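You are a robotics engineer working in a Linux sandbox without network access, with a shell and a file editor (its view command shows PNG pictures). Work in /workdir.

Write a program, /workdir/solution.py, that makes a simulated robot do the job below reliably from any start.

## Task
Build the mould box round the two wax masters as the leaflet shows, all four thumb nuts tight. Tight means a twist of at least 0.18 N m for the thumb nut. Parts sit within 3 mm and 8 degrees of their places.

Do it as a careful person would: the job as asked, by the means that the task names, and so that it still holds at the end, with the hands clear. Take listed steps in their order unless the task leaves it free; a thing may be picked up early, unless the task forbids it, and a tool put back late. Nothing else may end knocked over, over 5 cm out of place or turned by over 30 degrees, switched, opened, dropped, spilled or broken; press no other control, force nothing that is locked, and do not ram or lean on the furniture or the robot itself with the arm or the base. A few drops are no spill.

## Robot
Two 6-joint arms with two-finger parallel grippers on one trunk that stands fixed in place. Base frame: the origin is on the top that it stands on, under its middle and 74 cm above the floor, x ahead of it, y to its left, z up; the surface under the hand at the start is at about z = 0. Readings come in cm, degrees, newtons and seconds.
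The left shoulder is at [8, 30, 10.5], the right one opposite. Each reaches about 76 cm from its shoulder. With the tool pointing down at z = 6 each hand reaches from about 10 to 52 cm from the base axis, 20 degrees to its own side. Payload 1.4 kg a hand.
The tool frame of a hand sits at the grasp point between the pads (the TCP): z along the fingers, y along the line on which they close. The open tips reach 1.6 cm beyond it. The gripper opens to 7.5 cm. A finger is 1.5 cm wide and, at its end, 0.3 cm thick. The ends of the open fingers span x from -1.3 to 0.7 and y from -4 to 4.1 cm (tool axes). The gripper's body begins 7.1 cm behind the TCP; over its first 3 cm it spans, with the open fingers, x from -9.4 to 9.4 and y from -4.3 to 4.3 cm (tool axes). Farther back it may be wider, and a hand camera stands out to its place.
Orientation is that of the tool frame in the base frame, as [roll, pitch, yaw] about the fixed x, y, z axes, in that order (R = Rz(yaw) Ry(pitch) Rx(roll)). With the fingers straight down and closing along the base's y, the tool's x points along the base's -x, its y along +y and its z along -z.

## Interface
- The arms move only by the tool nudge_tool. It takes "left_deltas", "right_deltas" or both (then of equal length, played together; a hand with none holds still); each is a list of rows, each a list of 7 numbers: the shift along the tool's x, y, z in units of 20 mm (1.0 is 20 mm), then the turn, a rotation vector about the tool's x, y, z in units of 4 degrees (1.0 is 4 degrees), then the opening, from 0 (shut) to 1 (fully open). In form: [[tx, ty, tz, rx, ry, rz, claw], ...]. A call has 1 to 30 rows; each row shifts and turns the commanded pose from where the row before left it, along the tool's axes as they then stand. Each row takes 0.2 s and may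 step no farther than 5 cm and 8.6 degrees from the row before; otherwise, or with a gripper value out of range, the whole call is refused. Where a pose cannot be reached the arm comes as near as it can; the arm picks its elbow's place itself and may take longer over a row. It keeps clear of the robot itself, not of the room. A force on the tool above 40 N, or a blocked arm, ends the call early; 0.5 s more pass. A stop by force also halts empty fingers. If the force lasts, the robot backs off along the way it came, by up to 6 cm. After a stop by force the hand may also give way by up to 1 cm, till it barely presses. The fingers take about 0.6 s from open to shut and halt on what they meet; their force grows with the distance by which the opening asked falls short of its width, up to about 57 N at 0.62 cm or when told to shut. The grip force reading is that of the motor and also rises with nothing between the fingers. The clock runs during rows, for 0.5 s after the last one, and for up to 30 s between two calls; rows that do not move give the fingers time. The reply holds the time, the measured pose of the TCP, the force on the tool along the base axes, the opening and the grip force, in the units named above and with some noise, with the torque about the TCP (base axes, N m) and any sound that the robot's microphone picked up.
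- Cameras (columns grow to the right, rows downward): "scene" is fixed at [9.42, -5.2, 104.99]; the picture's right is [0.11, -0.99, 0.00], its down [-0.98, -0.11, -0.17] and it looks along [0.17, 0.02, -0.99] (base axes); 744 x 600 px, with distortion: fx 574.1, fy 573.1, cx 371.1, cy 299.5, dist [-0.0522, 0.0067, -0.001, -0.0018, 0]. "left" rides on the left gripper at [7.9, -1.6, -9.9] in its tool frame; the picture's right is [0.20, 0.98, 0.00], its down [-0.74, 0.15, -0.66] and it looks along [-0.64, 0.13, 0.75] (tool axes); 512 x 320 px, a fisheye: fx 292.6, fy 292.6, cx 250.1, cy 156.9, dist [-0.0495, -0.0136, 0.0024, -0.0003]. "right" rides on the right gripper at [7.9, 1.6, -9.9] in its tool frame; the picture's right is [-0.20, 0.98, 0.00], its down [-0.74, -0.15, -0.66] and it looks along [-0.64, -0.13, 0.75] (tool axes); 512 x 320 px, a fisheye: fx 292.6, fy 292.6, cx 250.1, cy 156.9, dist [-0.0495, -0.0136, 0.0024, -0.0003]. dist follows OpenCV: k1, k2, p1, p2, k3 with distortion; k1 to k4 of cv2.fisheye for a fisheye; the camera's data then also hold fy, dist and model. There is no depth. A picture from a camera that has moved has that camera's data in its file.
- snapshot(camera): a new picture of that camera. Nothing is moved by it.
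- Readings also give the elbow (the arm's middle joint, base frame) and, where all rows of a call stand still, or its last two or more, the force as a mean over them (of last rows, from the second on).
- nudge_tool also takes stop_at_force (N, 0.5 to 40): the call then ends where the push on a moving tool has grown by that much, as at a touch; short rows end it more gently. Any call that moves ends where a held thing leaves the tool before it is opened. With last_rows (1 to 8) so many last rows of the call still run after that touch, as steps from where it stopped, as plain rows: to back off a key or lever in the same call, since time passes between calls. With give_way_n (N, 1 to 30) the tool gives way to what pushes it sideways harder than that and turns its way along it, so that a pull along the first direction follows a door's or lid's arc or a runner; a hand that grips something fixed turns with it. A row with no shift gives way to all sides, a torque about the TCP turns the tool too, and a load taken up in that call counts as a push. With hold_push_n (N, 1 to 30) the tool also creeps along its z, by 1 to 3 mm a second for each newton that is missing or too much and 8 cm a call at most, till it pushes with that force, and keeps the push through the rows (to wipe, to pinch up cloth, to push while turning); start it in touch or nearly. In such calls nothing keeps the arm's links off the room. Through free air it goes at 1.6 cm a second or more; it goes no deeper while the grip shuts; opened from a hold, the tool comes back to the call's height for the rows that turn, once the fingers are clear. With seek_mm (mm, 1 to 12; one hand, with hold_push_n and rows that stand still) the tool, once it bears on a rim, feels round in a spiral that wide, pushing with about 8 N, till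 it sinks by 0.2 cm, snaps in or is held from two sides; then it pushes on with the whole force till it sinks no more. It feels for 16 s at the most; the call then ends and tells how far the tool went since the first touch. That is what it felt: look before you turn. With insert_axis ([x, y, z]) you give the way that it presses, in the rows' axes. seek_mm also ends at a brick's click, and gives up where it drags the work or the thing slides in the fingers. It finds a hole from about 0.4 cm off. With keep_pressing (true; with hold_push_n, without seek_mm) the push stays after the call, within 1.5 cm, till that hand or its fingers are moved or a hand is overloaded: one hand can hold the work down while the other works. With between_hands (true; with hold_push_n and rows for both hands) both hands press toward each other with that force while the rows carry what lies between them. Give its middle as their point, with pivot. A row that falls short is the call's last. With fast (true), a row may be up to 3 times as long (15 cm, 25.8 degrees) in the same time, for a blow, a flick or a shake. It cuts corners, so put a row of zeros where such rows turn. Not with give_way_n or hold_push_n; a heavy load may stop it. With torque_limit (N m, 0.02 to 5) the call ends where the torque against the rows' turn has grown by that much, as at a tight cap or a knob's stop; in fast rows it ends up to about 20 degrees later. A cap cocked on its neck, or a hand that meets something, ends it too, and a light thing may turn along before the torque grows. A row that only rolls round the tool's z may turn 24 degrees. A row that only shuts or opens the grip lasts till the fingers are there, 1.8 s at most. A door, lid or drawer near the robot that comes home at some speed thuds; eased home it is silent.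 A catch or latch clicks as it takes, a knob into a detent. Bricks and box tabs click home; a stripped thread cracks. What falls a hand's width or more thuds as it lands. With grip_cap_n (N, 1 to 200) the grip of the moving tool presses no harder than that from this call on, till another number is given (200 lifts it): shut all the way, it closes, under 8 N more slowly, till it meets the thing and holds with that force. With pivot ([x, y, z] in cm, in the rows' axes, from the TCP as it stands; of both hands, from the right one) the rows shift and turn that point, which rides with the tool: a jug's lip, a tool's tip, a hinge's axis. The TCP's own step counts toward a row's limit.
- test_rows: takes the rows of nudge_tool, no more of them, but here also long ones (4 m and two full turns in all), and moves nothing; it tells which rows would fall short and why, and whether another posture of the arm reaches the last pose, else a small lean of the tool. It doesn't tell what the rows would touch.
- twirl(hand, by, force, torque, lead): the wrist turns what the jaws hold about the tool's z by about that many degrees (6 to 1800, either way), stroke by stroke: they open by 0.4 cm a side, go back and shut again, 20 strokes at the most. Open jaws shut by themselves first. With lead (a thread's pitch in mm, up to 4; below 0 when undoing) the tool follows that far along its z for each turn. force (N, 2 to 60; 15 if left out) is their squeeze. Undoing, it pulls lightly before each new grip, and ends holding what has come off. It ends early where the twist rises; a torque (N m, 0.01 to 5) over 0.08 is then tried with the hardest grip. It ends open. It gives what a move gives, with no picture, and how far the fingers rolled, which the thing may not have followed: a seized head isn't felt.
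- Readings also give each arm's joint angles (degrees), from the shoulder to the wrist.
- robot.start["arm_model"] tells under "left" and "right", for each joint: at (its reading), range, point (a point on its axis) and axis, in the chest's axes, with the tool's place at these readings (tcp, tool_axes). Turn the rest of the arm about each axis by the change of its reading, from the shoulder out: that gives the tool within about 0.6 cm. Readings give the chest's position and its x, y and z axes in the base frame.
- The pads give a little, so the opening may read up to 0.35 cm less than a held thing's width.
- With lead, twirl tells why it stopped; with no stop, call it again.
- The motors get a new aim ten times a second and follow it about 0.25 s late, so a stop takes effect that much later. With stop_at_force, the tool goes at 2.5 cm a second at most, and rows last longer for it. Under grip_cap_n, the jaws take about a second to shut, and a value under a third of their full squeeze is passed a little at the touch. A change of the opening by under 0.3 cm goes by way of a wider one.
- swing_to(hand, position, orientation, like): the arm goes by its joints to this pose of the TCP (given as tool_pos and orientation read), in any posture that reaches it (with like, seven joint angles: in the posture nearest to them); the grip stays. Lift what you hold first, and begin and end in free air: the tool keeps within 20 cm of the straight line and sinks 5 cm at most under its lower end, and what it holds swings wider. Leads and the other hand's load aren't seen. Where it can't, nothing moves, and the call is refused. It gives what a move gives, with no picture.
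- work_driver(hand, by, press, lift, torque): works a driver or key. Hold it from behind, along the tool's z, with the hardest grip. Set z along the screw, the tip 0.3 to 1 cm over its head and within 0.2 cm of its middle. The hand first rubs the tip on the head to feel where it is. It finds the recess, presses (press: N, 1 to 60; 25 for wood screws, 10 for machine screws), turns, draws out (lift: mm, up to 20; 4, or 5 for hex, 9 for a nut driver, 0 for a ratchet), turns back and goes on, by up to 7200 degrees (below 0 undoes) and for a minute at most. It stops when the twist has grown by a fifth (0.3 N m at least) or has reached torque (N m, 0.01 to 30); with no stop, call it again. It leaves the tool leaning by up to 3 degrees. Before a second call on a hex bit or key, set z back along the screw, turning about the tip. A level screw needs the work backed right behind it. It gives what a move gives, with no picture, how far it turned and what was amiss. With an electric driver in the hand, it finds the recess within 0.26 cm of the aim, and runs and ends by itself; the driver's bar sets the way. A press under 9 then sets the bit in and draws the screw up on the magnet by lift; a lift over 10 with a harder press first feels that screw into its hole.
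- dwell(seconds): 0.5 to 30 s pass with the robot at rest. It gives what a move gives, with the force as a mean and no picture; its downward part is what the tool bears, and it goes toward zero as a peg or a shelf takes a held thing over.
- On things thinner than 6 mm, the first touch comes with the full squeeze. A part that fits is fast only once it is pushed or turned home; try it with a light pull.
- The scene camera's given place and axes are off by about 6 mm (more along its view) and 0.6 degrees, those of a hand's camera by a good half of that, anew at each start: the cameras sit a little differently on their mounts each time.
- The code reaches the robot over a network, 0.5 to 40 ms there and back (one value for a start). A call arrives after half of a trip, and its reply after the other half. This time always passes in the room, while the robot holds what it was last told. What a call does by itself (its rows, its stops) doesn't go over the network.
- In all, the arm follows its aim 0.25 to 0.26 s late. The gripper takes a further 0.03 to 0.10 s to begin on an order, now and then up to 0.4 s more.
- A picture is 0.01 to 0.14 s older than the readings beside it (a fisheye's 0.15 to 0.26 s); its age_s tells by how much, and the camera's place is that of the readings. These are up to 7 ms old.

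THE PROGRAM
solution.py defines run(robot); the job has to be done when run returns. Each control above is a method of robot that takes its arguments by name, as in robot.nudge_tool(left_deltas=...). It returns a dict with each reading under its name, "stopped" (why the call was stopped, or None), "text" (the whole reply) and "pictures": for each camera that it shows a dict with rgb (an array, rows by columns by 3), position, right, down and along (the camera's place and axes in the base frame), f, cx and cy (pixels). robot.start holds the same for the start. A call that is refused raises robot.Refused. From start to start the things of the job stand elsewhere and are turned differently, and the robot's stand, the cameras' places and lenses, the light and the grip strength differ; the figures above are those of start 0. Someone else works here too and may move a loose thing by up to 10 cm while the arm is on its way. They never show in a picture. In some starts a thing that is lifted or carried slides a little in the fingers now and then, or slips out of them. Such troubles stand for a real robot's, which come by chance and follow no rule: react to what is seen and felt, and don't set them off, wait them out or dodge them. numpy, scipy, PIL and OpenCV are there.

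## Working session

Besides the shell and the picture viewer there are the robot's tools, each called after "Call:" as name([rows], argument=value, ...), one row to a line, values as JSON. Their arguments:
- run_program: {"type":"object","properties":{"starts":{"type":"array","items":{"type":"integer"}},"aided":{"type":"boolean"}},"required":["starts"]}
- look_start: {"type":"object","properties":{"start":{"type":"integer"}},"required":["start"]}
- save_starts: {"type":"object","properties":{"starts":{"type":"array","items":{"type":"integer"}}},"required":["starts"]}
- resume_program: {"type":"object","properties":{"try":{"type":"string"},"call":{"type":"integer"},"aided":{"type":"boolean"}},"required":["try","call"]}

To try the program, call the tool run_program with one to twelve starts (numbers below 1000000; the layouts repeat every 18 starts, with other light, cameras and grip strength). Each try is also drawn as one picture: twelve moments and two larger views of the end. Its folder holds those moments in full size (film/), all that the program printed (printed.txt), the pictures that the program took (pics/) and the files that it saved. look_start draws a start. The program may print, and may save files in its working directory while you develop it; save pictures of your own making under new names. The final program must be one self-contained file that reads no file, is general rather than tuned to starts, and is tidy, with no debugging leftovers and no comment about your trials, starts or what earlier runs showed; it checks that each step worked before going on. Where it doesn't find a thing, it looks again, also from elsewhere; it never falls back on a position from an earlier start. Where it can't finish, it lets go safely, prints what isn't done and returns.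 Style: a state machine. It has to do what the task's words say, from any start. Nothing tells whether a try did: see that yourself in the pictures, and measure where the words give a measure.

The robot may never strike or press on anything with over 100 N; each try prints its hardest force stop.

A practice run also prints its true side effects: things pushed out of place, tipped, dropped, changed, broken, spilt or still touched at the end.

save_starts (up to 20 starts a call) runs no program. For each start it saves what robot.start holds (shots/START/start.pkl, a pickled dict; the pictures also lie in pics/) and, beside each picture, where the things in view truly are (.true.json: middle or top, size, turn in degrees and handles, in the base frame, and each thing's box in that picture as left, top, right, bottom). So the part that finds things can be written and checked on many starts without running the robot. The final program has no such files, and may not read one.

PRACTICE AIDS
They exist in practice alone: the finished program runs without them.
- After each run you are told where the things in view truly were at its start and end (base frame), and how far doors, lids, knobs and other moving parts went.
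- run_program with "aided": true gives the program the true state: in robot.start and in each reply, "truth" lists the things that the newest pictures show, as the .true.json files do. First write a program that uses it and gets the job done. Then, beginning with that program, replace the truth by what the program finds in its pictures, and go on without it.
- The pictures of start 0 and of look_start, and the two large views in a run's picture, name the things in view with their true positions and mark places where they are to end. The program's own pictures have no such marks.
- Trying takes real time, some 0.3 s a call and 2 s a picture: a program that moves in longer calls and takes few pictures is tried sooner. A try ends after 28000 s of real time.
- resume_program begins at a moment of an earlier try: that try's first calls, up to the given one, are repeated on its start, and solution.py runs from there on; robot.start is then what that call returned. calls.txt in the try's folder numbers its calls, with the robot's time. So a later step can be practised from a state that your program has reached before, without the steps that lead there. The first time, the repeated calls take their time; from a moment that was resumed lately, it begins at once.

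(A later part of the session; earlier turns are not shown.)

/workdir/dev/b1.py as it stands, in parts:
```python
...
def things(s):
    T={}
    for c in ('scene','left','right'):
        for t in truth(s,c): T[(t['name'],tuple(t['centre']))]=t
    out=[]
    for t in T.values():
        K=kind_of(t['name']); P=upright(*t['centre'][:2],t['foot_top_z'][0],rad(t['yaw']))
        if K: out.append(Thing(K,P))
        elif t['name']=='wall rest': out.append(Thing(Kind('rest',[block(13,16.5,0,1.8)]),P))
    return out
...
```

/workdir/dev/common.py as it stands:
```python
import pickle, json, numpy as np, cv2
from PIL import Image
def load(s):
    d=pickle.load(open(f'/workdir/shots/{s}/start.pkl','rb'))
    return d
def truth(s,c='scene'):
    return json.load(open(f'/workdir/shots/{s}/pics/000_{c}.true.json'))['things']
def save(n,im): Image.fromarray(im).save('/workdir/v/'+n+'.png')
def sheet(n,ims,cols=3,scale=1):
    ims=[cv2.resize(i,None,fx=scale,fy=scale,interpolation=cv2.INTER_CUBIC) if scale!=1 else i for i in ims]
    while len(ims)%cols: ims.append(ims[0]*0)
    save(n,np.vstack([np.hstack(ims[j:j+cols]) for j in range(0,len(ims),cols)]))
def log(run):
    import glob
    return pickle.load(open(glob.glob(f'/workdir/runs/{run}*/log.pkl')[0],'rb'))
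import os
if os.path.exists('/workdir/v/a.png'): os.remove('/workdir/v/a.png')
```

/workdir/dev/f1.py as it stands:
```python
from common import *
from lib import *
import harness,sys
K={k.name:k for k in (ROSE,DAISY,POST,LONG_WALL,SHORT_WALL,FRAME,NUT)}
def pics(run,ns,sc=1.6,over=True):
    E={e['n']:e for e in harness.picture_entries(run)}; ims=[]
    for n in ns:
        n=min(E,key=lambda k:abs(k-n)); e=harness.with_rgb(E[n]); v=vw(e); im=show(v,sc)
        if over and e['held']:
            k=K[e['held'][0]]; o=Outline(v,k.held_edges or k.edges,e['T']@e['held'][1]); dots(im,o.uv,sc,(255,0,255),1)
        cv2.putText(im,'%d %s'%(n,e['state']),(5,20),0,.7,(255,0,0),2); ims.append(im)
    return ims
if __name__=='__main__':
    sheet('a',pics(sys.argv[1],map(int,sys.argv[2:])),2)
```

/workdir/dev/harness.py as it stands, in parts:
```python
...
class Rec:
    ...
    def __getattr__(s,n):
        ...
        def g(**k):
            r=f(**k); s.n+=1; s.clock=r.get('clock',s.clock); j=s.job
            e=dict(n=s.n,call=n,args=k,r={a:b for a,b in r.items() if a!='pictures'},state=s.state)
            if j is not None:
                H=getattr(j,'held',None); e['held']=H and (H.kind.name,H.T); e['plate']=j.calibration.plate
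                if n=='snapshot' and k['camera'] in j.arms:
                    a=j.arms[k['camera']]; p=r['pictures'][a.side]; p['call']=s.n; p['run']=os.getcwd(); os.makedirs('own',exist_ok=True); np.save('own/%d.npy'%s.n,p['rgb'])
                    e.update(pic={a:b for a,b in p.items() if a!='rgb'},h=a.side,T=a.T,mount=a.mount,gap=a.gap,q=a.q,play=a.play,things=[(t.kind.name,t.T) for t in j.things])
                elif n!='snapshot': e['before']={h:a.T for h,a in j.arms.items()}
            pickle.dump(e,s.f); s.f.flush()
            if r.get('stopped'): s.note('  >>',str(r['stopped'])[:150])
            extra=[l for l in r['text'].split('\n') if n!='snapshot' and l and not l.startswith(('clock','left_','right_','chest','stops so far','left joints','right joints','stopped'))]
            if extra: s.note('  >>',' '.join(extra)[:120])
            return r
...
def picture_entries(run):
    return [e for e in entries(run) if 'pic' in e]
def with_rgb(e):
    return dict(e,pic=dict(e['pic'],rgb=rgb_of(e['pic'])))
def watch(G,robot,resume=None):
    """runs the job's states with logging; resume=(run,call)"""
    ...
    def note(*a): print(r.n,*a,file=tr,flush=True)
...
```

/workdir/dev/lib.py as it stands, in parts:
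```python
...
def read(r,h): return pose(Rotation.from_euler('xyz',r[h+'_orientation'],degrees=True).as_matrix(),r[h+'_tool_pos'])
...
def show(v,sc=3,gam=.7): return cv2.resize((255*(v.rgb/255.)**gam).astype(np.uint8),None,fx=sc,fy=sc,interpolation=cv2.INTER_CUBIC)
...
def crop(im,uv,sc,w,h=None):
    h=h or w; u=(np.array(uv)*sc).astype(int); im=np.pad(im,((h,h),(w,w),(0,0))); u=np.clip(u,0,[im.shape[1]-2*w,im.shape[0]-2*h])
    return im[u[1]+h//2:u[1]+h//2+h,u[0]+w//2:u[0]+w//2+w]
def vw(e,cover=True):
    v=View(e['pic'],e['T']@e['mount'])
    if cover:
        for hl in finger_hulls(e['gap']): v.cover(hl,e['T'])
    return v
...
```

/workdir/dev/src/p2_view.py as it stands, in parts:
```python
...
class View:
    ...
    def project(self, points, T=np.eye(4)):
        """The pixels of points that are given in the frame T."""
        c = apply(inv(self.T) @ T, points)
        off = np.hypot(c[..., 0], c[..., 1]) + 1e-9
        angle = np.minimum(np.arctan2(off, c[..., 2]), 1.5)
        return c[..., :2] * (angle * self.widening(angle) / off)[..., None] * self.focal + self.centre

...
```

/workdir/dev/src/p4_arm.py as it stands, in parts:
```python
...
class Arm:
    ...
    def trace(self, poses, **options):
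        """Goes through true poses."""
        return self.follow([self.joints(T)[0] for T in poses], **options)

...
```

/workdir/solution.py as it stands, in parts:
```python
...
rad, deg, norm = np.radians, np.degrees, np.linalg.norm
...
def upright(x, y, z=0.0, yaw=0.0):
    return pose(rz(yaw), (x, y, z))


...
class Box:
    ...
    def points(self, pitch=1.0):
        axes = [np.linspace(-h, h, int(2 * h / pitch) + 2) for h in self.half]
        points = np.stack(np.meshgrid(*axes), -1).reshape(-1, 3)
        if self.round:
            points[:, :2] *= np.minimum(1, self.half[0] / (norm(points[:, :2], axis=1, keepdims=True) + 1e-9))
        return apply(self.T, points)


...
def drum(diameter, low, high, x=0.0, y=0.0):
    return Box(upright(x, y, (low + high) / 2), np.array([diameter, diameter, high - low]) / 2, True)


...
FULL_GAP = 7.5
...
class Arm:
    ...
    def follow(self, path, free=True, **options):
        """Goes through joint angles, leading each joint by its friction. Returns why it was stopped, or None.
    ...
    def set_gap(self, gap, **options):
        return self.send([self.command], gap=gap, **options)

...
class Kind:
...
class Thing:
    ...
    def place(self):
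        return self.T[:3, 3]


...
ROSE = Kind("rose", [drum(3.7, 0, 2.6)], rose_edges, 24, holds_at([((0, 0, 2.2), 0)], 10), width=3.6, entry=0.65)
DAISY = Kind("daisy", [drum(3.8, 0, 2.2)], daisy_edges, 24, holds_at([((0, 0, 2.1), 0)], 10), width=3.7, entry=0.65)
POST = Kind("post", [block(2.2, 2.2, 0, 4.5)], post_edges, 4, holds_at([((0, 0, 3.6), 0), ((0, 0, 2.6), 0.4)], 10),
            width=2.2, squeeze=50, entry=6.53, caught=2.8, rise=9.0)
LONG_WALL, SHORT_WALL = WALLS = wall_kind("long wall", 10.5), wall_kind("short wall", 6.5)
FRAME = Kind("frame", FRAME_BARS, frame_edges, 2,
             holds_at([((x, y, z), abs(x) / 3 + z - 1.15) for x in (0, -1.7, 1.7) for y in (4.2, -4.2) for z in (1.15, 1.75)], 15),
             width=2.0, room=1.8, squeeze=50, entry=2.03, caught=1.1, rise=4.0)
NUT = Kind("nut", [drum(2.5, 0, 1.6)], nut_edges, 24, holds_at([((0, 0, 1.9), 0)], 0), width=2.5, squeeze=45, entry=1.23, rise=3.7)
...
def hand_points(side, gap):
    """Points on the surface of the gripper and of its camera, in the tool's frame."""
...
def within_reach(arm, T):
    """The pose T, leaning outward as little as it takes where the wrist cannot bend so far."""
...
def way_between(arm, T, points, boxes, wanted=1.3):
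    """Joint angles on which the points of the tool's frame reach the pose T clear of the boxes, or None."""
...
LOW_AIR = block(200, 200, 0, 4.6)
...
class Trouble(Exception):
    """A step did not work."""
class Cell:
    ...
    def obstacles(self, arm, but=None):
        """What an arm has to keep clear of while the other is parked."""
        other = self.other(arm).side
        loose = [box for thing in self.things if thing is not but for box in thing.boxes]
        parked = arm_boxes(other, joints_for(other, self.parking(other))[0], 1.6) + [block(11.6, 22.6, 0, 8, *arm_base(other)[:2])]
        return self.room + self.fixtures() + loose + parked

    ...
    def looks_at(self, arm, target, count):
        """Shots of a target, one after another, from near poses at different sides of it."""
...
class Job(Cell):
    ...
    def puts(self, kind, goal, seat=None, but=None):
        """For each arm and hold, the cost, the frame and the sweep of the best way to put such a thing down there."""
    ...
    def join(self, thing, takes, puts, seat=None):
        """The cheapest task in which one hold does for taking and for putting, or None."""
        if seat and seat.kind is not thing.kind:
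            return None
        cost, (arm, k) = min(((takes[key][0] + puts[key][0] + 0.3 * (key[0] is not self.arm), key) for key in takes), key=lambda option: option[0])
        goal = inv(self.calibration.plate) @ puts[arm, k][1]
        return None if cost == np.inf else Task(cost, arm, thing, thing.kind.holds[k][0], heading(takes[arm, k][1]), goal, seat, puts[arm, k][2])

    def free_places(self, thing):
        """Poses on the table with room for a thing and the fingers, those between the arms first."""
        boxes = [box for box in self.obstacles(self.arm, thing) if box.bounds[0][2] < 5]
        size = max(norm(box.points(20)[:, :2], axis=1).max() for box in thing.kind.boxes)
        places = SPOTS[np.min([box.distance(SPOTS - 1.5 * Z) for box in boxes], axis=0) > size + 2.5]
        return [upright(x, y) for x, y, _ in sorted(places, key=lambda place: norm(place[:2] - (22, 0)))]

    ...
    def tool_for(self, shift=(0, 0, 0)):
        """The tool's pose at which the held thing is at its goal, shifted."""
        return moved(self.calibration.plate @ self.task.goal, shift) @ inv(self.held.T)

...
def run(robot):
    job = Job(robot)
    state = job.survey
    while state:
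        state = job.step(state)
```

Call:
run_program(starts=[45,49,52,47])

```text
start 45: the program ran to its end; ended at 1608 s after 813 calls; force stops 0; side effects: none; picture: runs/027_start45/film.png
truly, at the start (base frame, cm): red master rose middle [20.2, -9.1, 1.3], turned 71.0 degrees; yellow master daisy middle [50.8, -18.8, 1.1], turned -9.0 degrees; grooved post middle [41.9, 18.7, 2.3], turned 88.0 degrees; grooved post middle [47.9, 22.3, 2.3], turned -134.0 degrees; grooved post middle [19.3, 14.2, 2.3], turned -121.0 degrees; grooved post middle [42.1, 41.5, 2.3], turned 74.0 degrees; long amber wall middle [32.2, -27.1, 3.0], turned -114.0 degrees; long amber wall middle [28.4, -25.4, 3.0], turned -114.0 degrees; short amber wall middle [24.6, -23.6, 3.0], turned -114.0 degrees; short amber wall middle [20.7, -21.9, 3.0], turned -114.0 degrees; blue top frame middle [49.0, 4.3, 1.6], turned -106.0 degrees; thumb nut middle [9.2, 14.8, 0.8], turned -99.0 degrees; thumb nut middle [33.1, 20.6, 0.8], turned 132.0 degrees; thumb nut middle [15.3, 33.3, 0.8], turned 74.0 degrees; thumb nut middle [53.0, 39.0, 0.8], turned 3.0 degrees; wall rest middle [26.5, -24.5, 0.9], turned -114.0 degrees
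truly, at the end (base frame, cm): red master rose middle [32.5, 7.1, 2.9], turned 97.0 degrees; yellow master daisy middle [32.5, 1.9, 2.7], turned 39.0 degrees; grooved post middle [28.5, 10.5, 3.8], turned 90.0 degrees; grooved post middle [36.5, -1.5, 3.8], turned -92.0 degrees; grooved post middle [28.5, -1.5, 3.8], turned -89.0 degrees; grooved post middle [36.5, 10.5, 3.8], turned 90.0 degrees; long amber wall middle [36.5, 4.6, 3.8], turned -90.0 degrees; long amber wall middle [28.5, 4.6, 3.8], turned -90.0 degrees; short amber wall middle [32.6, -1.4, 3.8], turned 180.0 degrees; short amber wall middle [32.6, 10.5, 3.8], turned 0.0 degrees; blue top frame middle [32.4, 4.6, 6.5], turned -90.0 degrees; thumb nut middle [36.5, 10.5, 7.7], turned -97.0 degrees; thumb nut middle [28.5, 10.5, 7.7], turned 159.0 degrees; thumb nut middle [36.5, -1.5, 7.7], turned -123.0 degrees; thumb nut middle [28.5, -1.5, 7.7], turned -35.0 degrees; wall rest middle [26.2, -24.4, 0.9], turned -114.0 degrees
carry: stopped in row 9 (right hand): the held thing left the tool; the comma
The mould box is built and its nuts are tight.

start 49: the program ran to its end; ended at 604 s after 315 calls; force stops 0; side effects: none; picture: runs/027_start49/film.png
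truly, at the start (base frame, cm): red master rose middle [34.6, 20.6, 1.3], turned -117.0 degrees; yellow master daisy middle [20.0, 14.7, 1.1], turned 7.0 degrees; grooved post middle [48.3, 31.2, 2.3], turned 180.0 degrees; grooved post middle [63.1, 29.8, 2.3], turned 122.0 degrees; grooved post middle [43.8, 27.9, 2.3], turned 84.0 degrees; grooved post middle [39.8, 41.0, 2.3], turned 175.0 degrees; long amber wall middle [34.6, -22.0, 3.0], turned -73.0 degrees; long amber wall middle [30.5, -23.2, 3.0], turned -73.0 degrees; short amber wall middle [26.5, -24.5, 3.0], turned -73.0 degrees; short amber wall middle [22.5, -25.7, 3.0], turned -73.0 degrees; blue top frame middle [49.3, 5.3, 1.6], turned -99.0 degrees; thumb nut middle [43.9, 34.5, 0.8], turned 64.0 degrees; thumb nut middle [32.0, 45.9, 0.8], turned 94.0 degrees; thumb nut middle [23.0, 26.1, 0.8], turned -140.0 degrees; thumb nut middle [42.3, 16.8, 0.8], turned 0.0 degrees; wall rest middle [28.5, -23.9, 0.9], turned -73.0 degrees
truly, at the end (base frame, cm): red master rose middle [32.5, 7.1, 2.9], turned -147.0 degrees; yellow master daisy middle [32.5, 1.9, 2.7], turned -21.0 degrees; grooved post middle [28.5, -1.5, 3.9], turned 91.0 degrees; grooved post middle [56.4, 35.1, 1.1], turned 113.0 degrees; grooved post middle [36.5, 10.5, 3.9], turned 90.0 degrees; grooved post middle [28.5, 10.5, 3.9], turned -180.0 degrees; long amber wall middle [34.6, -22.0, 3.0], turned -73.0 degrees; long amber wall middle [30.5, -23.2, 3.0], turned -73.0 degrees; short amber wall middle [26.5, -24.5, 3.0], turned -73.0 degrees; short amber wall middle [22.5, -25.7, 3.0], turned -73.0 degrees; blue top frame middle [49.3, 5.3, 1.6], turned -99.0 degrees; thumb nut middle [43.9, 34.5, 0.8], turned 64.0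 degrees; thumb nut middle [23.0, 26.1, 0.8], turned -140.0 degrees; thumb nut middle [42.3, 16.8, 0.8], turned 0.0 degrees; wall rest middle [28.5, -23.9, 0.9], turned -73.0 degrees; mould box plate middle [32.5, 4.5, 4.1], turned -90.0 degrees
lift: stopped in row 12 (left hand): the held thing left the tool; the comma
Not done: post, long wall, long wall, short wall, short wall, frame, nut, nut, nut, nut

start 52: the program ran to its end; ended at 1442 s after 732 calls; force stops 0; side effects: none; picture: runs/027_start52/film.png
truly, at the start (base frame, cm): red master rose middle [12.6, -1.6, 1.3], turned -49.0 degrees; yellow master daisy middle [18.9, -8.5, 1.1], turned 16.0 degrees; grooved post middle [52.0, 21.8, 2.3], turned -126.0 degrees; grooved post middle [17.9, 38.2, 2.3], turned 25.0 degrees; grooved post middle [29.1, 36.6, 2.3], turned -81.0 degrees; grooved post middle [44.6, 38.9, 2.3], turned 164.0 degrees; long amber wall middle [50.6, -27.2, 3.0], turned -112.0 degrees; long amber wall middle [46.7, -25.6, 3.0], turned -112.0 degrees; short amber wall middle [42.8, -24.1, 3.0], turned -112.0 degrees; short amber wall middle [38.9, -22.5, 3.0], turned -112.0 degrees; blue top frame middle [47.9, -2.8, 1.6], turned -101.0 degrees; thumb nut middle [45.3, 25.8, 0.8], turned -155.0 degrees; thumb nut middle [27.5, 22.4, 0.8], turned 163.0 degrees; thumb nut middle [40.3, 23.0, 0.8], turned 157.0 degrees; thumb nut middle [26.8, 30.0, 0.8], turned -100.0 degrees; wall rest middle [44.8, -24.9, 0.9], turned -112.0 degrees
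truly, at the end (base frame, cm): red master rose middle [32.5, 7.1, 2.9], turned -22.0 degrees; yellow master daisy middle [32.5, 2.0, 2.7], turned 49.0 degrees; grooved post middle [36.5, -1.5, 3.8], turned -180.0 degrees; grooved post middle [28.5, -1.5, 3.8], turned 180.0 degrees; grooved post middle [36.5, 10.6, 3.8], turned -90.0 degrees; grooved post middle [28.5, 10.6, 3.8], turned -180.0 degrees; long amber wall middle [28.5, 4.5, 3.8], turned -90.0 degrees; long amber wall middle [36.4, 4.6, 3.8], turned -90.0 degrees; short amber wall middle [32.5, 10.6, 3.8], turned 180.0 degrees; short amber wall middle [32.5, -1.5, 3.8], turned 180.0 degrees; blue top frame middle [32.5, 4.5, 6.5], turned -90.0 degrees; thumb nut middle [36.5, -1.5, 7.7], turned -151.0 degrees; thumb nut middle [28.5, -1.5, 7.7], turned -165.0 degrees; thumb nut middle [36.5, 10.5, 7.7], turned -148.0 degrees; thumb nut middle [28.5, 10.5, 7.7], turned -61.0 degrees; wall rest middle [44.6, -24.8, 0.9], turned -112.0 degrees
The mould box is built and its nuts are tight.

start 47: the program ran to its end; ended at 1459 s after 718 calls; force stops 0; side effects: none; picture: runs/027_start47/film.png
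truly, at the start (base frame, cm): red master rose middle [36.3, 7.3, 1.3], turned -101.0 degrees; grooved post middle [30.1, 33.3, 2.3], turned 91.0 degrees; grooved post middle [43.0, 2.2, 2.3], turned 119.0 degrees; grooved post middle [29.2, 18.2, 2.3], turned -12.0 degrees; long amber wall middle [39.8, -30.6, 3.0], turned -78.0 degrees; long amber wall middle [35.7, -31.5, 3.0], turned -78.0 degrees; short amber wall middle [31.6, -32.3, 3.0], turned -78.0 degrees; short amber wall middle [27.4, -33.2, 3.0], turned -78.0 degrees; blue top frame middle [43.0, -12.3, 1.6], turned -92.0 degrees; thumb nut middle [40.2, 23.1, 0.8], turned -171.0 degrees; thumb nut middle [31.3, 26.9, 0.8], turned -16.0 degrees; thumb nut middle [22.4, 4.0, 0.8], turned 151.0 degrees; thumb nut middle [13.8, 6.6, 0.8], turned 24.0 degrees; wall rest middle [33.6, -31.9, 0.9], turned -78.0 degrees; frame rest middle [43.0, -12.3, 0.6], turned -92.0 degrees; mould box plate middle [27.5, -10.5, 4.1], turned -90.0 degrees
truly, at the end (base frame, cm): red master rose middle [27.5, -7.9, 2.9], turned -104.0 degrees; yellow master daisy middle [27.5, -13.1, 2.7], turned -39.0 degrees; grooved post middle [23.5, -4.4, 3.8], turned 90.0 degrees; grooved post middle [31.5, -4.5, 3.8], turned -1.0 degrees; grooved post middle [23.5, -16.5, 3.8], turned 91.0 degrees; grooved post middle [31.5, -16.5, 3.8], turned -91.0 degrees; long amber wall middle [23.5, -10.4, 3.8], turned 90.0 degrees; long amber wall middle [31.5, -10.4, 3.8], turned 90.0 degrees; short amber wall middle [27.5, -16.4, 3.8], turned 0.0 degrees; short amber wall middle [27.5, -4.4, 3.8], turned 0.0 degrees; blue top frame middle [27.6, -10.4, 6.5], turned -90.0 degrees; thumb nut middle [31.5, -4.5, 7.7], turned -176.0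 degrees; thumb nut middle [23.5, -4.5, 7.7], turned -28.0 degrees; thumb nut middle [31.5, -16.5, 7.7], turned -174.0 degrees; thumb nut middle [23.5, -16.5, 7.7], turned 62.0 degrees; wall rest middle [33.6, -31.9, 0.9], turned -78.0 degrees
The mould box is built and its nuts are tight.
```

```bash
cd /workdir/runs; cp ../solution.py ../dev/sol_027.py; head -c 600 027_start45/calls.txt; echo; grep -n -i "left the tool" 027_start45/calls.txt 027_start49/calls.txt | cut -c1-300; ls 027_start45/pics | head -5; ls 027_start45/pics | wc -l; ls 027_start45
```

```text
1 2.6 s nudge_tool
2 2.6 s snapshot
3 5.3 s nudge_tool
4 5.3 s snapshot
5 9.5 s nudge_tool
6 9.5 s snapshot
7 12.7 s nudge_tool
8 12.7 s snapshot
9 14.9 s nudge_tool
10 15.0 s snapshot
11 19.8 s nudge_tool
12 19.8 s snapshot
13 23.0 s nudge_tool
14 23.0 s snapshot
15 25.6 s nudge_tool
16 25.6 s snapshot
17 29.0 s nudge_tool
18 29.0 s snapshot
19 31.4 s nudge_tool
20 34.8 s nudge_tool
21 34.8 s snapshot
22 37.2 s nudge_tool
23 37.3 s snapshot
24 41.0 s nudge_tool
25 41.1 s snapshot
26 44.3 s nudge_tool
27 44.3 s snapshot
28 47.5 s nudge_tool
29 47.5 s snapshot
30 50.9 s nudge_tool
31 50.9 s sna
000_left.json
000_left.png
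000_right.json
000_right.png
000_scene.json
370
calls.txt
film
film.png
pics
printed.txt
solution.py
```

```bash
cd /workdir/dev; cat > build.py <<'E'
import glob,sys
s=''.join(open(f).read() for f in sorted(glob.glob('/workdir/dev/src/p*.py')))
if len(sys.argv)>1 and sys.argv[1]=='dev':
    res=sys.argv[2] if len(sys.argv)>2 else 'None'
    if len(sys.argv)>3: s+='\n\n'+open(sys.argv[3]).read()
    s+="\n\ndef run(robot):\n    import sys; sys.path.insert(0,'/workdir/dev'); import harness; cv2.setNumThreads(1)\n    harness.watch(globals(),robot,%s)\n"%res
else: s=''.join(l for l in s.splitlines(True) if not l.rstrip().endswith('# dev'))
open('/workdir/solution.py','w').write(s)
E
cat > x_drop.py <<'E'
def drop_on_way(job, T, share, rng):
    """travels to T, opening the fingers a little on the way"""
    arm, r = job.arm, job.robot
    width = job.held.kind.width
    pts = np.vstack([hand_points(arm.side, round(arm.gap, 1))] + [b.points() for b in job.held.boxes])
    way = way_between(arm, T, pts, job.obstacles(arm) + [LOW_AIR])
    if way is None: raise Trouble('no way to drop')
    class W:
        def __getattr__(s, n): return getattr(r, n)
        def nudge_tool(s, **k):
            rows = k[arm.side + '_deltas']
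            for row in rows[int(share * len(rows)):]: row[6] = (width + 0.35) / FULL_GAP
            return r.nudge_tool(**k)
    arm.robot = W()
    try: arm.follow(way)
    finally: arm.robot = r
    arm.claw = (width + 0.35) / FULL_GAP

def x_choose(self):
    rng = self.rng = getattr(self, 'rng', None) or np.random.default_rng(int(self.calibration.x[-3] * 1000))
    order = [FRAME, NUT, POST, ROSE, DAISY, LONG_WALL, SHORT_WALL]
    for thing in sorted([t for t in self.things if t.kind in order], key=lambda t: rng.random()):
        takes = self.takes(thing)
        places = [T for T in self.free_places(thing) if 12 < T[0, 3] < 50 and abs(T[1, 3]) < 42 and 6 < norm(T[:2, 3] - thing.place[:2]) < 30]
        rng.shuffle(places)
        for T in places[:6]:
            self.task = self.join(thing, takes, self.puts(thing.kind, T, but=thing))
            if self.task: return self.approach
    return self.finish

def carry(self):
    arm, rng, kind = self.arm, self.rng, self.held.kind
    goal = (self.calibration.plate @ self.task.goal)[:3, 3]
    drop_on_way(self, within_reach(arm, self.tool_for(rng.uniform(5, 10) * Z)), rng.uniform(0.45, 0.7), rng)
    at = (arm.T @ self.held.T)[:3, 3]; self.held = None
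    arm.set_gap(FULL_GAP)
    def where():
        c = [t for t in self.robot.last.get('truth', []) if kind.name.split()[0] in t['name'] and kind.name.split()[-1] in t['name'] and 'rest' not in t['name']]
        c = [t for t in c if all(norm(np.array(t['centre'][:2]) - k.place[:2]) > 2.5 for k in self.things if k.kind is kind or k.kind.name == 'x' + kind.name)]
        return min(c, key=lambda t: norm(np.array(t['centre'][:2]) - at[:2]), default=None)
    t = where(); p = np.array(t['centre']) if t else goal
    for shot in self.looks_at(arm, p, 3): t = where() or t
    note('DROP', kind.name, at, t)
    if t: self.things.append(Thing(Kind('x' + kind.name, [drum(max(t['size']), 0, t['foot_top_z'][1])]), upright(*t['centre'][:2])))
    return self.choose
x_choose.__name__ = 'choose'
Job.choose, Job.carry = x_choose, carry
E
python3 - <<'E'
s=open('/workdir/dev/harness.py').read()
s=s.replace("r=f(**k); s.n+=1;","r=f(**k); s.last=r if 'truth' in r else getattr(s,'last',{}); s.n+=1;")
open('/workdir/dev/harness.py','w').write(s)
E
python3 build.py dev None x_drop.py
```

```text
(no output)
```

Call:
run_program(starts=[0,4,8,14], aided=true)

```text
start 0: the program ran to its end; ended at 980 s after 520 calls; force stops 0; side effects: none; picture: runs/028_start0/film.png
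truly, at the start (base frame, cm): red master rose middle [17.4, -8.1, 1.3], turned -2.0 degrees; yellow master daisy middle [12.5, -15.7, 1.1], turned 34.0 degrees; grooved post middle [17.3, 9.1, 2.3], turned -145.0 degrees; grooved post middle [45.5, 30.2, 2.3], turned -26.0 degrees; grooved post middle [21.4, 17.2, 2.3], turned 58.0 degrees; grooved post middle [33.0, 22.6, 2.3], turned 36.0 degrees; long amber wall middle [49.4, -28.6, 3.0], turned -95.0 degrees; long amber wall middle [45.2, -28.2, 3.0], turned -95.0 degrees; short amber wall middle [41.0, -27.8, 3.0], turned -95.0 degrees; short amber wall middle [36.8, -27.4, 3.0], turned -95.0 degrees; blue top frame middle [48.6, 5.7, 1.6], turned -89.0 degrees; thumb nut middle [25.0, 30.7, 0.8], turned 26.0 degrees; thumb nut middle [14.0, 21.5, 0.8], turned 131.0 degrees; thumb nut middle [28.6, 7.4, 0.8], turned -34.0 degrees; thumb nut middle [32.4, 14.2, 0.8], turned -156.0 degrees; wall rest middle [43.1, -28.0, 0.9], turned -95.0 degrees
truly, at the end (base frame, cm): red master rose middle [17.3, -16.9, 1.3], turned -57.0 degrees; yellow master daisy middle [18.7, 6.2, 1.1], turned 88.0 degrees; grooved post middle [15.3, 1.1, 2.3], turned -171.0 degrees; grooved post middle [38.1, 30.8, 2.3], turned -8.0 degrees; grooved post middle [30.4, 31.1, 2.3], turned 149.0 degrees; grooved post middle [21.3, 3.5, 2.3], turned 7.0 degrees; long amber wall middle [34.7, -37.3, 0.2], turned -43.0 degrees; long amber wall middle [25.2, -37.8, 0.2], turned -25.0 degrees; short amber wall middle [43.6, -17.0, 0.2], turned -173.0 degrees; short amber wall middle [23.2, -25.9, 0.2], turned -179.0 degrees; blue top frame middle [48.6, 5.7, 1.6], turned -89.0 degrees; thumb nut middle [33.6, 32.8, 1.3], turned -57.0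 degrees; thumb nut middle [35.4, -3.8, 2.4], turned -80.0 degrees; thumb nut middle [39.2, 16.9, 0.8], turned 162.0 degrees; wall rest middle [43.1, -28.0, 0.9], turned -95.0 degrees; mould box plate middle [32.5, -5.5, 4.1], turned -90.0 degrees
Not done: rose, daisy, post, post, post, post, long wall, long wall, short wall, short wall, frame, nut, nut, nut, nut
clock 980 cpu 177 calls 520

start 4: the program ran to its end; ended at 971 s after 550 calls; force stops 0; side effects: none; picture: runs/028_start4/film.png
truly, at the start (base frame, cm): red master rose middle [49.8, 18.3, 1.3], turned -164.0 degrees; grooved post middle [22.7, -17.7, 2.3], turned -2.0 degrees; grooved post middle [19.6, 36.8, 2.3], turned -25.0 degrees; grooved post middle [35.3, 18.5, 2.3], turned -132.0 degrees; grooved post middle [35.2, 28.4, 2.3], turned -76.0 degrees; long amber wall middle [33.8, -34.8, 3.0], turned -96.0 degrees; long amber wall middle [29.6, -34.3, 3.0], turned -96.0 degrees; short amber wall middle [25.4, -33.8, 3.0], turned -96.0 degrees; short amber wall middle [21.2, -33.4, 3.0], turned -96.0 degrees; blue top frame middle [47.6, -4.3, 1.6], turned -89.0 degrees; thumb nut middle [26.1, 7.2, 0.8], turned 125.0 degrees; thumb nut middle [31.2, 23.3, 0.8], turned -165.0 degrees; thumb nut middle [45.8, 8.2, 0.8], turned 39.0 degrees; thumb nut middle [19.7, 8.4, 0.8], turned 172.0 degrees; wall rest middle [27.5, -34.1, 0.9], turned -96.0 degrees; mould box plate middle [32.5, -5.5, 4.1], turned -90.0 degrees
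truly, at the end (base frame, cm): red master rose middle [36.8, 35.7, 1.3], turned -137.0 degrees; yellow master daisy middle [49.1, -13.7, 1.6], turned -43.0 degrees; grooved post middle [29.3, -19.5, 2.3], turned 0.0 degrees; grooved post middle [38.8, 23.9, 2.3], turned -80.0 degrees; grooved post middle [35.1, 11.6, 2.3], turned -93.0 degrees; grooved post middle [34.9, 28.0, 1.1], turned 162.0 degrees; long amber wall middle [40.1, -37.7, 0.6], turned -44.0 degrees; long amber wall middle [28.5, -16.2, 1.1], turned -4.0 degrees; short amber wall middle [40.8, -25.6, 0.2], turned -64.0 degrees; short amber wall middle [19.8, -19.7, 0.2], turned -19.0 degrees; blue top frame middle [47.6, -4.3, 1.6], turned -89.0 degrees; thumb nut middle [28.1, 20.6, 0.8], turned -81.0 degrees; thumb nut middle [20.0, 35.3, 1.3], turned -52.0 degrees; thumb nut middle [30.7, 38.2, 0.8], turned 4.0 degrees; thumb nut middle [44.0, 39.3, 0.8], turned 76.0 degrees; wall rest middle [27.5, -34.1, 0.9], turned -96.0 degrees
grip: the nut is not between the fingers
grip: the nut is not between the fingers
Not done: rose, daisy, post, post, post, post, long wall, long wall, short wall, short wall, frame, nut, nut, nut, nut
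clock 971 cpu 159 calls 550

start 8: the program ran to its end; ended at 1009 s after 564 calls; force stops 0; side effects: none; picture: runs/028_start8/film.png
truly, at the start (base frame, cm): red master rose middle [25.1, -18.3, 1.3], turned -160.0 degrees; yellow master daisy middle [15.1, -25.4, 1.1], turned -67.0 degrees; grooved post middle [31.0, 7.5, 2.3], turned 107.0 degrees; grooved post middle [33.5, 42.8, 2.3], turned 19.0 degrees; grooved post middle [17.6, 8.2, 2.3], turned 58.0 degrees; grooved post middle [47.8, 8.5, 2.3], turned 163.0 degrees; long amber wall middle [48.8, -28.9, 3.0], turned -98.0 degrees; long amber wall middle [44.6, -28.3, 3.0], turned -98.0 degrees; short amber wall middle [40.5, -27.7, 3.0], turned -98.0 degrees; short amber wall middle [36.3, -27.1, 3.0], turned -98.0 degrees; blue top frame middle [47.9, -8.5, 1.6], turned -100.0 degrees; thumb nut middle [21.9, 28.3, 0.8], turned -37.0 degrees; thumb nut middle [28.6, 32.9, 0.8], turned 141.0 degrees; thumb nut middle [38.2, 19.6, 0.8], turned -82.0 degrees; thumb nut middle [48.3, 21.0, 0.8], turned -83.0 degrees; wall rest middle [42.5, -28.0, 0.9], turned -98.0 degrees
truly, at the end (base frame, cm): red master rose middle [27.0, -22.9, 1.3], turned -129.0 degrees; yellow master daisy middle [25.0, -26.0, 1.1], turned -64.0 degrees; grooved post middle [25.1, -16.4, 1.1], turned 9.0 degrees; grooved post middle [42.9, 29.1, 2.3], turned 4.0 degrees; grooved post middle [32.1, 6.5, 2.3], turned 78.0 degrees; grooved post middle [22.7, -9.3, 1.1], turned -136.0 degrees; long amber wall middle [29.9, -34.8, 0.2], turned -36.0 degrees; long amber wall middle [44.4, -28.2, 3.0], turned -98.0 degrees; short amber wall middle [30.3, -37.2, 0.6], turned -36.0 degrees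; short amber wall middle [38.9, -40.9, 0.2], turned -153.0 degrees; blue top frame middle [47.9, -8.5, 1.6], turned -100.0 degrees; thumb nut middle [41.1, 16.0, 1.3], turned 90.0 degrees; thumb nut middle [41.9, 7.3, 0.8], turned 142.0 degrees; thumb nut middle [24.0, 18.5, 0.8], turned -89.0 degrees; thumb nut middle [32.0, 16.1, 0.8], turned -95.0 degrees; wall rest middle [42.4, -27.9, 0.9], turned -98.0 degrees
approach: the rose is not where it was
approach: the post is not where it was
grip: the nut is not between the fingers
approach: the nut is not where it was
Not done: rose, daisy, post, post, post, post, long wall, long wall, short wall, short wall, frame, nut, nut, nut, nut
clock 1009 cpu 163 calls 564

start 14: the program ran to its end; ended at 821 s after 446 calls; force stops 0; side effects: none; picture: runs/028_start14/film.png
truly, at the start (base frame, cm): red master rose middle [16.4, -3.3, 1.3], turned -79.0 degrees; yellow master daisy middle [20.8, -13.8, 1.1], turned 31.0 degrees; grooved post middle [16.5, 3.6, 2.3], turned -86.0 degrees; grooved post middle [29.6, 13.6, 2.3], turned -45.0 degrees; grooved post middle [45.7, 26.6, 2.3], turned 112.0 degrees; grooved post middle [22.1, 29.5, 2.3], turned 20.0 degrees; long amber wall middle [43.4, -18.9, 3.0], turned -80.0 degrees; long amber wall middle [39.2, -19.6, 3.0], turned -80.0 degrees; short amber wall middle [35.1, -20.3, 3.0], turned -80.0 degrees; short amber wall middle [30.9, -21.0, 3.0], turned -80.0 degrees; blue top frame middle [47.8, 0.1, 1.6], turned -84.0 degrees; thumb nut middle [27.3, 30.4, 0.8], turned 79.0 degrees; thumb nut middle [37.7, 30.5, 0.8], turned 14.0 degrees; thumb nut middle [7.1, 8.7, 0.8], turned -87.0 degrees; thumb nut middle [47.8, 20.3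, 0.8], turned 5.0 degrees; wall rest middle [37.1, -20.0, 0.9], turned -80.0 degrees
truly, at the end (base frame, cm): red master rose middle [19.1, -6.4, 1.3], turned -107.0 degrees; yellow master daisy middle [15.3, -14.1, 1.1], turned 5.0 degrees; grooved post middle [25.2, -17.6, 1.1], turned 120.0 degrees; grooved post middle [21.3, 32.1, 2.3], turned 56.0 degrees; grooved post middle [30.5, 15.3, 2.3], turned 39.0 degrees; grooved post middle [30.6, 27.9, 2.3], turned 63.0 degrees; long amber wall middle [42.2, -34.8, 2.2], turned -160.0 degrees; long amber wall middle [39.2, -19.6, 3.0], turned -80.0 degrees; short amber wall middle [26.5, -9.2, 1.8], turned -41.0 degrees; short amber wall middle [25.3, -36.2, 2.2], turned -162.0 degrees; blue top frame middle [48.2, 23.5, 0.4], turned -16.0 degrees; thumb nut middle [18.6, 14.4, 0.8], turned 39.0 degrees; thumb nut middle [20.3, 27.6, 0.8], turned -6.0 degrees; thumb nut middle [29.0, 21.8, 0.8], turned -45.0 degrees; thumb nut middle [47.4, 13.7, 0.8], turned -8.0 degrees; wall rest middle [37.1, -20.0, 0.9], turned -80.0 degrees
Not done: rose, daisy, post, post, post, post, long wall, long wall, short wall, short wall, frame, nut, nut, nut, nut
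clock 822 cpu 120 calls 446
```

```bash
cd /workdir/dev; cat > i1.py <<'E'
from f1 import *
import re,glob
def drops(pat='028'):
    out=[]
    for run in sorted(glob.glob('/workdir/runs/%s_*'%pat)):
        run=os.path.basename(run); E=harness.picture_entries(run)
        for l in open('/workdir/runs/%s/trace.txt'%run):
            m=re.match(r'(\d+) DROP (.*?) \[(.*?)\] (.*)',l)
            if m:
                n=int(m.group(1)); out.append(dict(run=run,n=n,kind=m.group(2),at=np.array(m.group(3).split(),float),t=eval(m.group(4)),pics=[e for e in E if e['n']<=n and e['state']=='carry'][-3:]))
    return out
if __name__=='__main__':
    D=sorted(drops(),key=lambda d:d['kind']); last=None
    for d in D:
        t=d['t']
        if d['kind']!=last: print('\n'+d['kind'],end=': '); last=d['kind']
        print('(%s %d z%.0f: tilt %s z %.1f)'%(d['run'][9:],d['n'],d['at'][2],t['tilt'],t['centre'][2]) if t else None,end=' ')
    ims=[]
    for d in D:
        if d['t'] and (d['t']['tilt']>5):
            for e in d['pics'][:2]:
                v=vw(harness.with_rgb(e)); w=200; sc=1.0 if 'wall' in d['kind'] else 2.2
                im=crop(show(v,sc),v.project(np.array([d['t']['centre']]))[0],sc,w); cv2.putText(im,'%s %d %d'%(d['run'][9:],d['n'],d['t']['tilt']),(3,15),0,.5,(255,0,0),1); ims.append(im)
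    print(len(ims)); sheet('a',ims,8)
E
python3 i1.py
```

```text
daisy: (0 408 z8: tilt 0 z 1.1) (14 189 z5: tilt 0 z 1.1) (4 315 z7: tilt 66 z 1.6) (8 248 z5: tilt 0 z 1.1) (8 466 z5: tilt 0 z 1.1) 
frame: (14 361 z8: tilt 0 z 0.4) 
long wall: (0 135 z9: tilt 90 z 0.2) (0 242 z9: tilt 90 z 0.2) (14 149 z6: tilt 0 z 2.2) (4 107 z9: tilt 87 z 0.6) (4 366 z8: tilt 64 z 1.1) (8 175 z6: tilt 90 z 0.2) 
nut: (0 89 z7: tilt 180 z 2.4) (0 110 z6: tilt 0 z 0.8) (0 264 z7: tilt 0 z 0.8) (0 283 z7: tilt 38 z 1.0) (0 305 z5: tilt 0 z 0.8) (0 347 z6: tilt 0 z 0.8) (0 388 z10: tilt 0 z 0.8) (0 453 z9: tilt 0 z 0.8) (0 476 z7: tilt 90 z 1.3) (0 499 z10: tilt 0 z 0.8) (0 519 z9: tilt 0 z 0.8) (14 87 z6: tilt 180 z 0.8) (14 106 z6: tilt 0 z 0.8) (14 253 z6: tilt 0 z 0.8) (14 296 z6: tilt 0 z 0.8) (14 320 z7: tilt 0 z 0.8) (14 405 z6: tilt 180 z 0.8) (14 424 z6: tilt 180 z 0.8) (4 170 z9: tilt 0 z 0.8) (4 233 z8: tilt 0 z 0.8) (4 252 z9: tilt 90 z 1.3) (4 339 z9: tilt 0 z 0.8) (4 388 z10: tilt 0 z 0.8) (4 412 z6: tilt 0 z 0.8) (4 435 z6: tilt 180 z 0.8) (4 463 z8: tilt 0 z 0.8) (4 484 z8: tilt 90 z 1.3) (4 507 z9: tilt 0 z 0.8) (4 529 z8: tilt 0 z 0.8) (4 549 z8: tilt 0 z 0.8) (8 91 z7: tilt 0 z 0.8) (8 110 z9: tilt 0 z 0.8) (8 270 z9: tilt 0 z 0.8) (8 378 z9: tilt 0 z 0.8) (8 397 z8: tilt 0 z 0.8) (8 416 z8: tilt 90 z 1.3) (8 438 z8: tilt 0 z 0.8) (8 490 z8: tilt 0 z 0.8) (8 510 z8: tilt 0 z 0.8) (8 531 z8: tilt 90 z 1.3) (8 563 z9: tilt 0 z 0.8) 
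post: (0 156 z7: tilt 0 z 2.3) (0 178 z7: tilt 0 z 2.3) (0 197 z10: tilt 0 z 2.3) (0 367 z9: tilt 0 z 2.3) (14 169 z8: tilt 0 z 2.3) (14 211 z6: tilt 0 z 2.3) (14 233 z6: tilt 90 z 1.1) (14 275 z7: tilt 0 z 2.3) (4 127 z6: tilt 0 z 2.3) (4 194 z6: tilt 0 z 2.3) (4 272 z10: tilt 0 z 2.3) (4 295 z8: tilt 90 z 1.1) (8 131 z8: tilt 90 z 1.1) (8 154 z6: tilt 0 z 2.3) (8 225 z6: tilt 90 z 1.1) (8 311 z8: tilt 0 z 2.3) 
rose: (0 430 z8: tilt 0 z 1.3) (14 340 z6: tilt 0 z 1.3) (14 445 z9: tilt 0 z 1.3) (4 214 z5: tilt 0 z 1.3) (8 290 z10: tilt 0 z 1.3) (8 354 z8: tilt 0 z 1.3) 
short wall: (0 219 z6: tilt 90 z 0.2) (0 325 z9: tilt 90 z 0.2) (14 128 z8: tilt 0 z 2.2) (14 384 z5: tilt 90 z 1.8) (4 88 z8: tilt 90 z 0.2) (4 150 z6: tilt 90 z 0.2) (8 201 z9: tilt 90 z 0.2) (8 335 z10: tilt 90 z 0.6) 56
```

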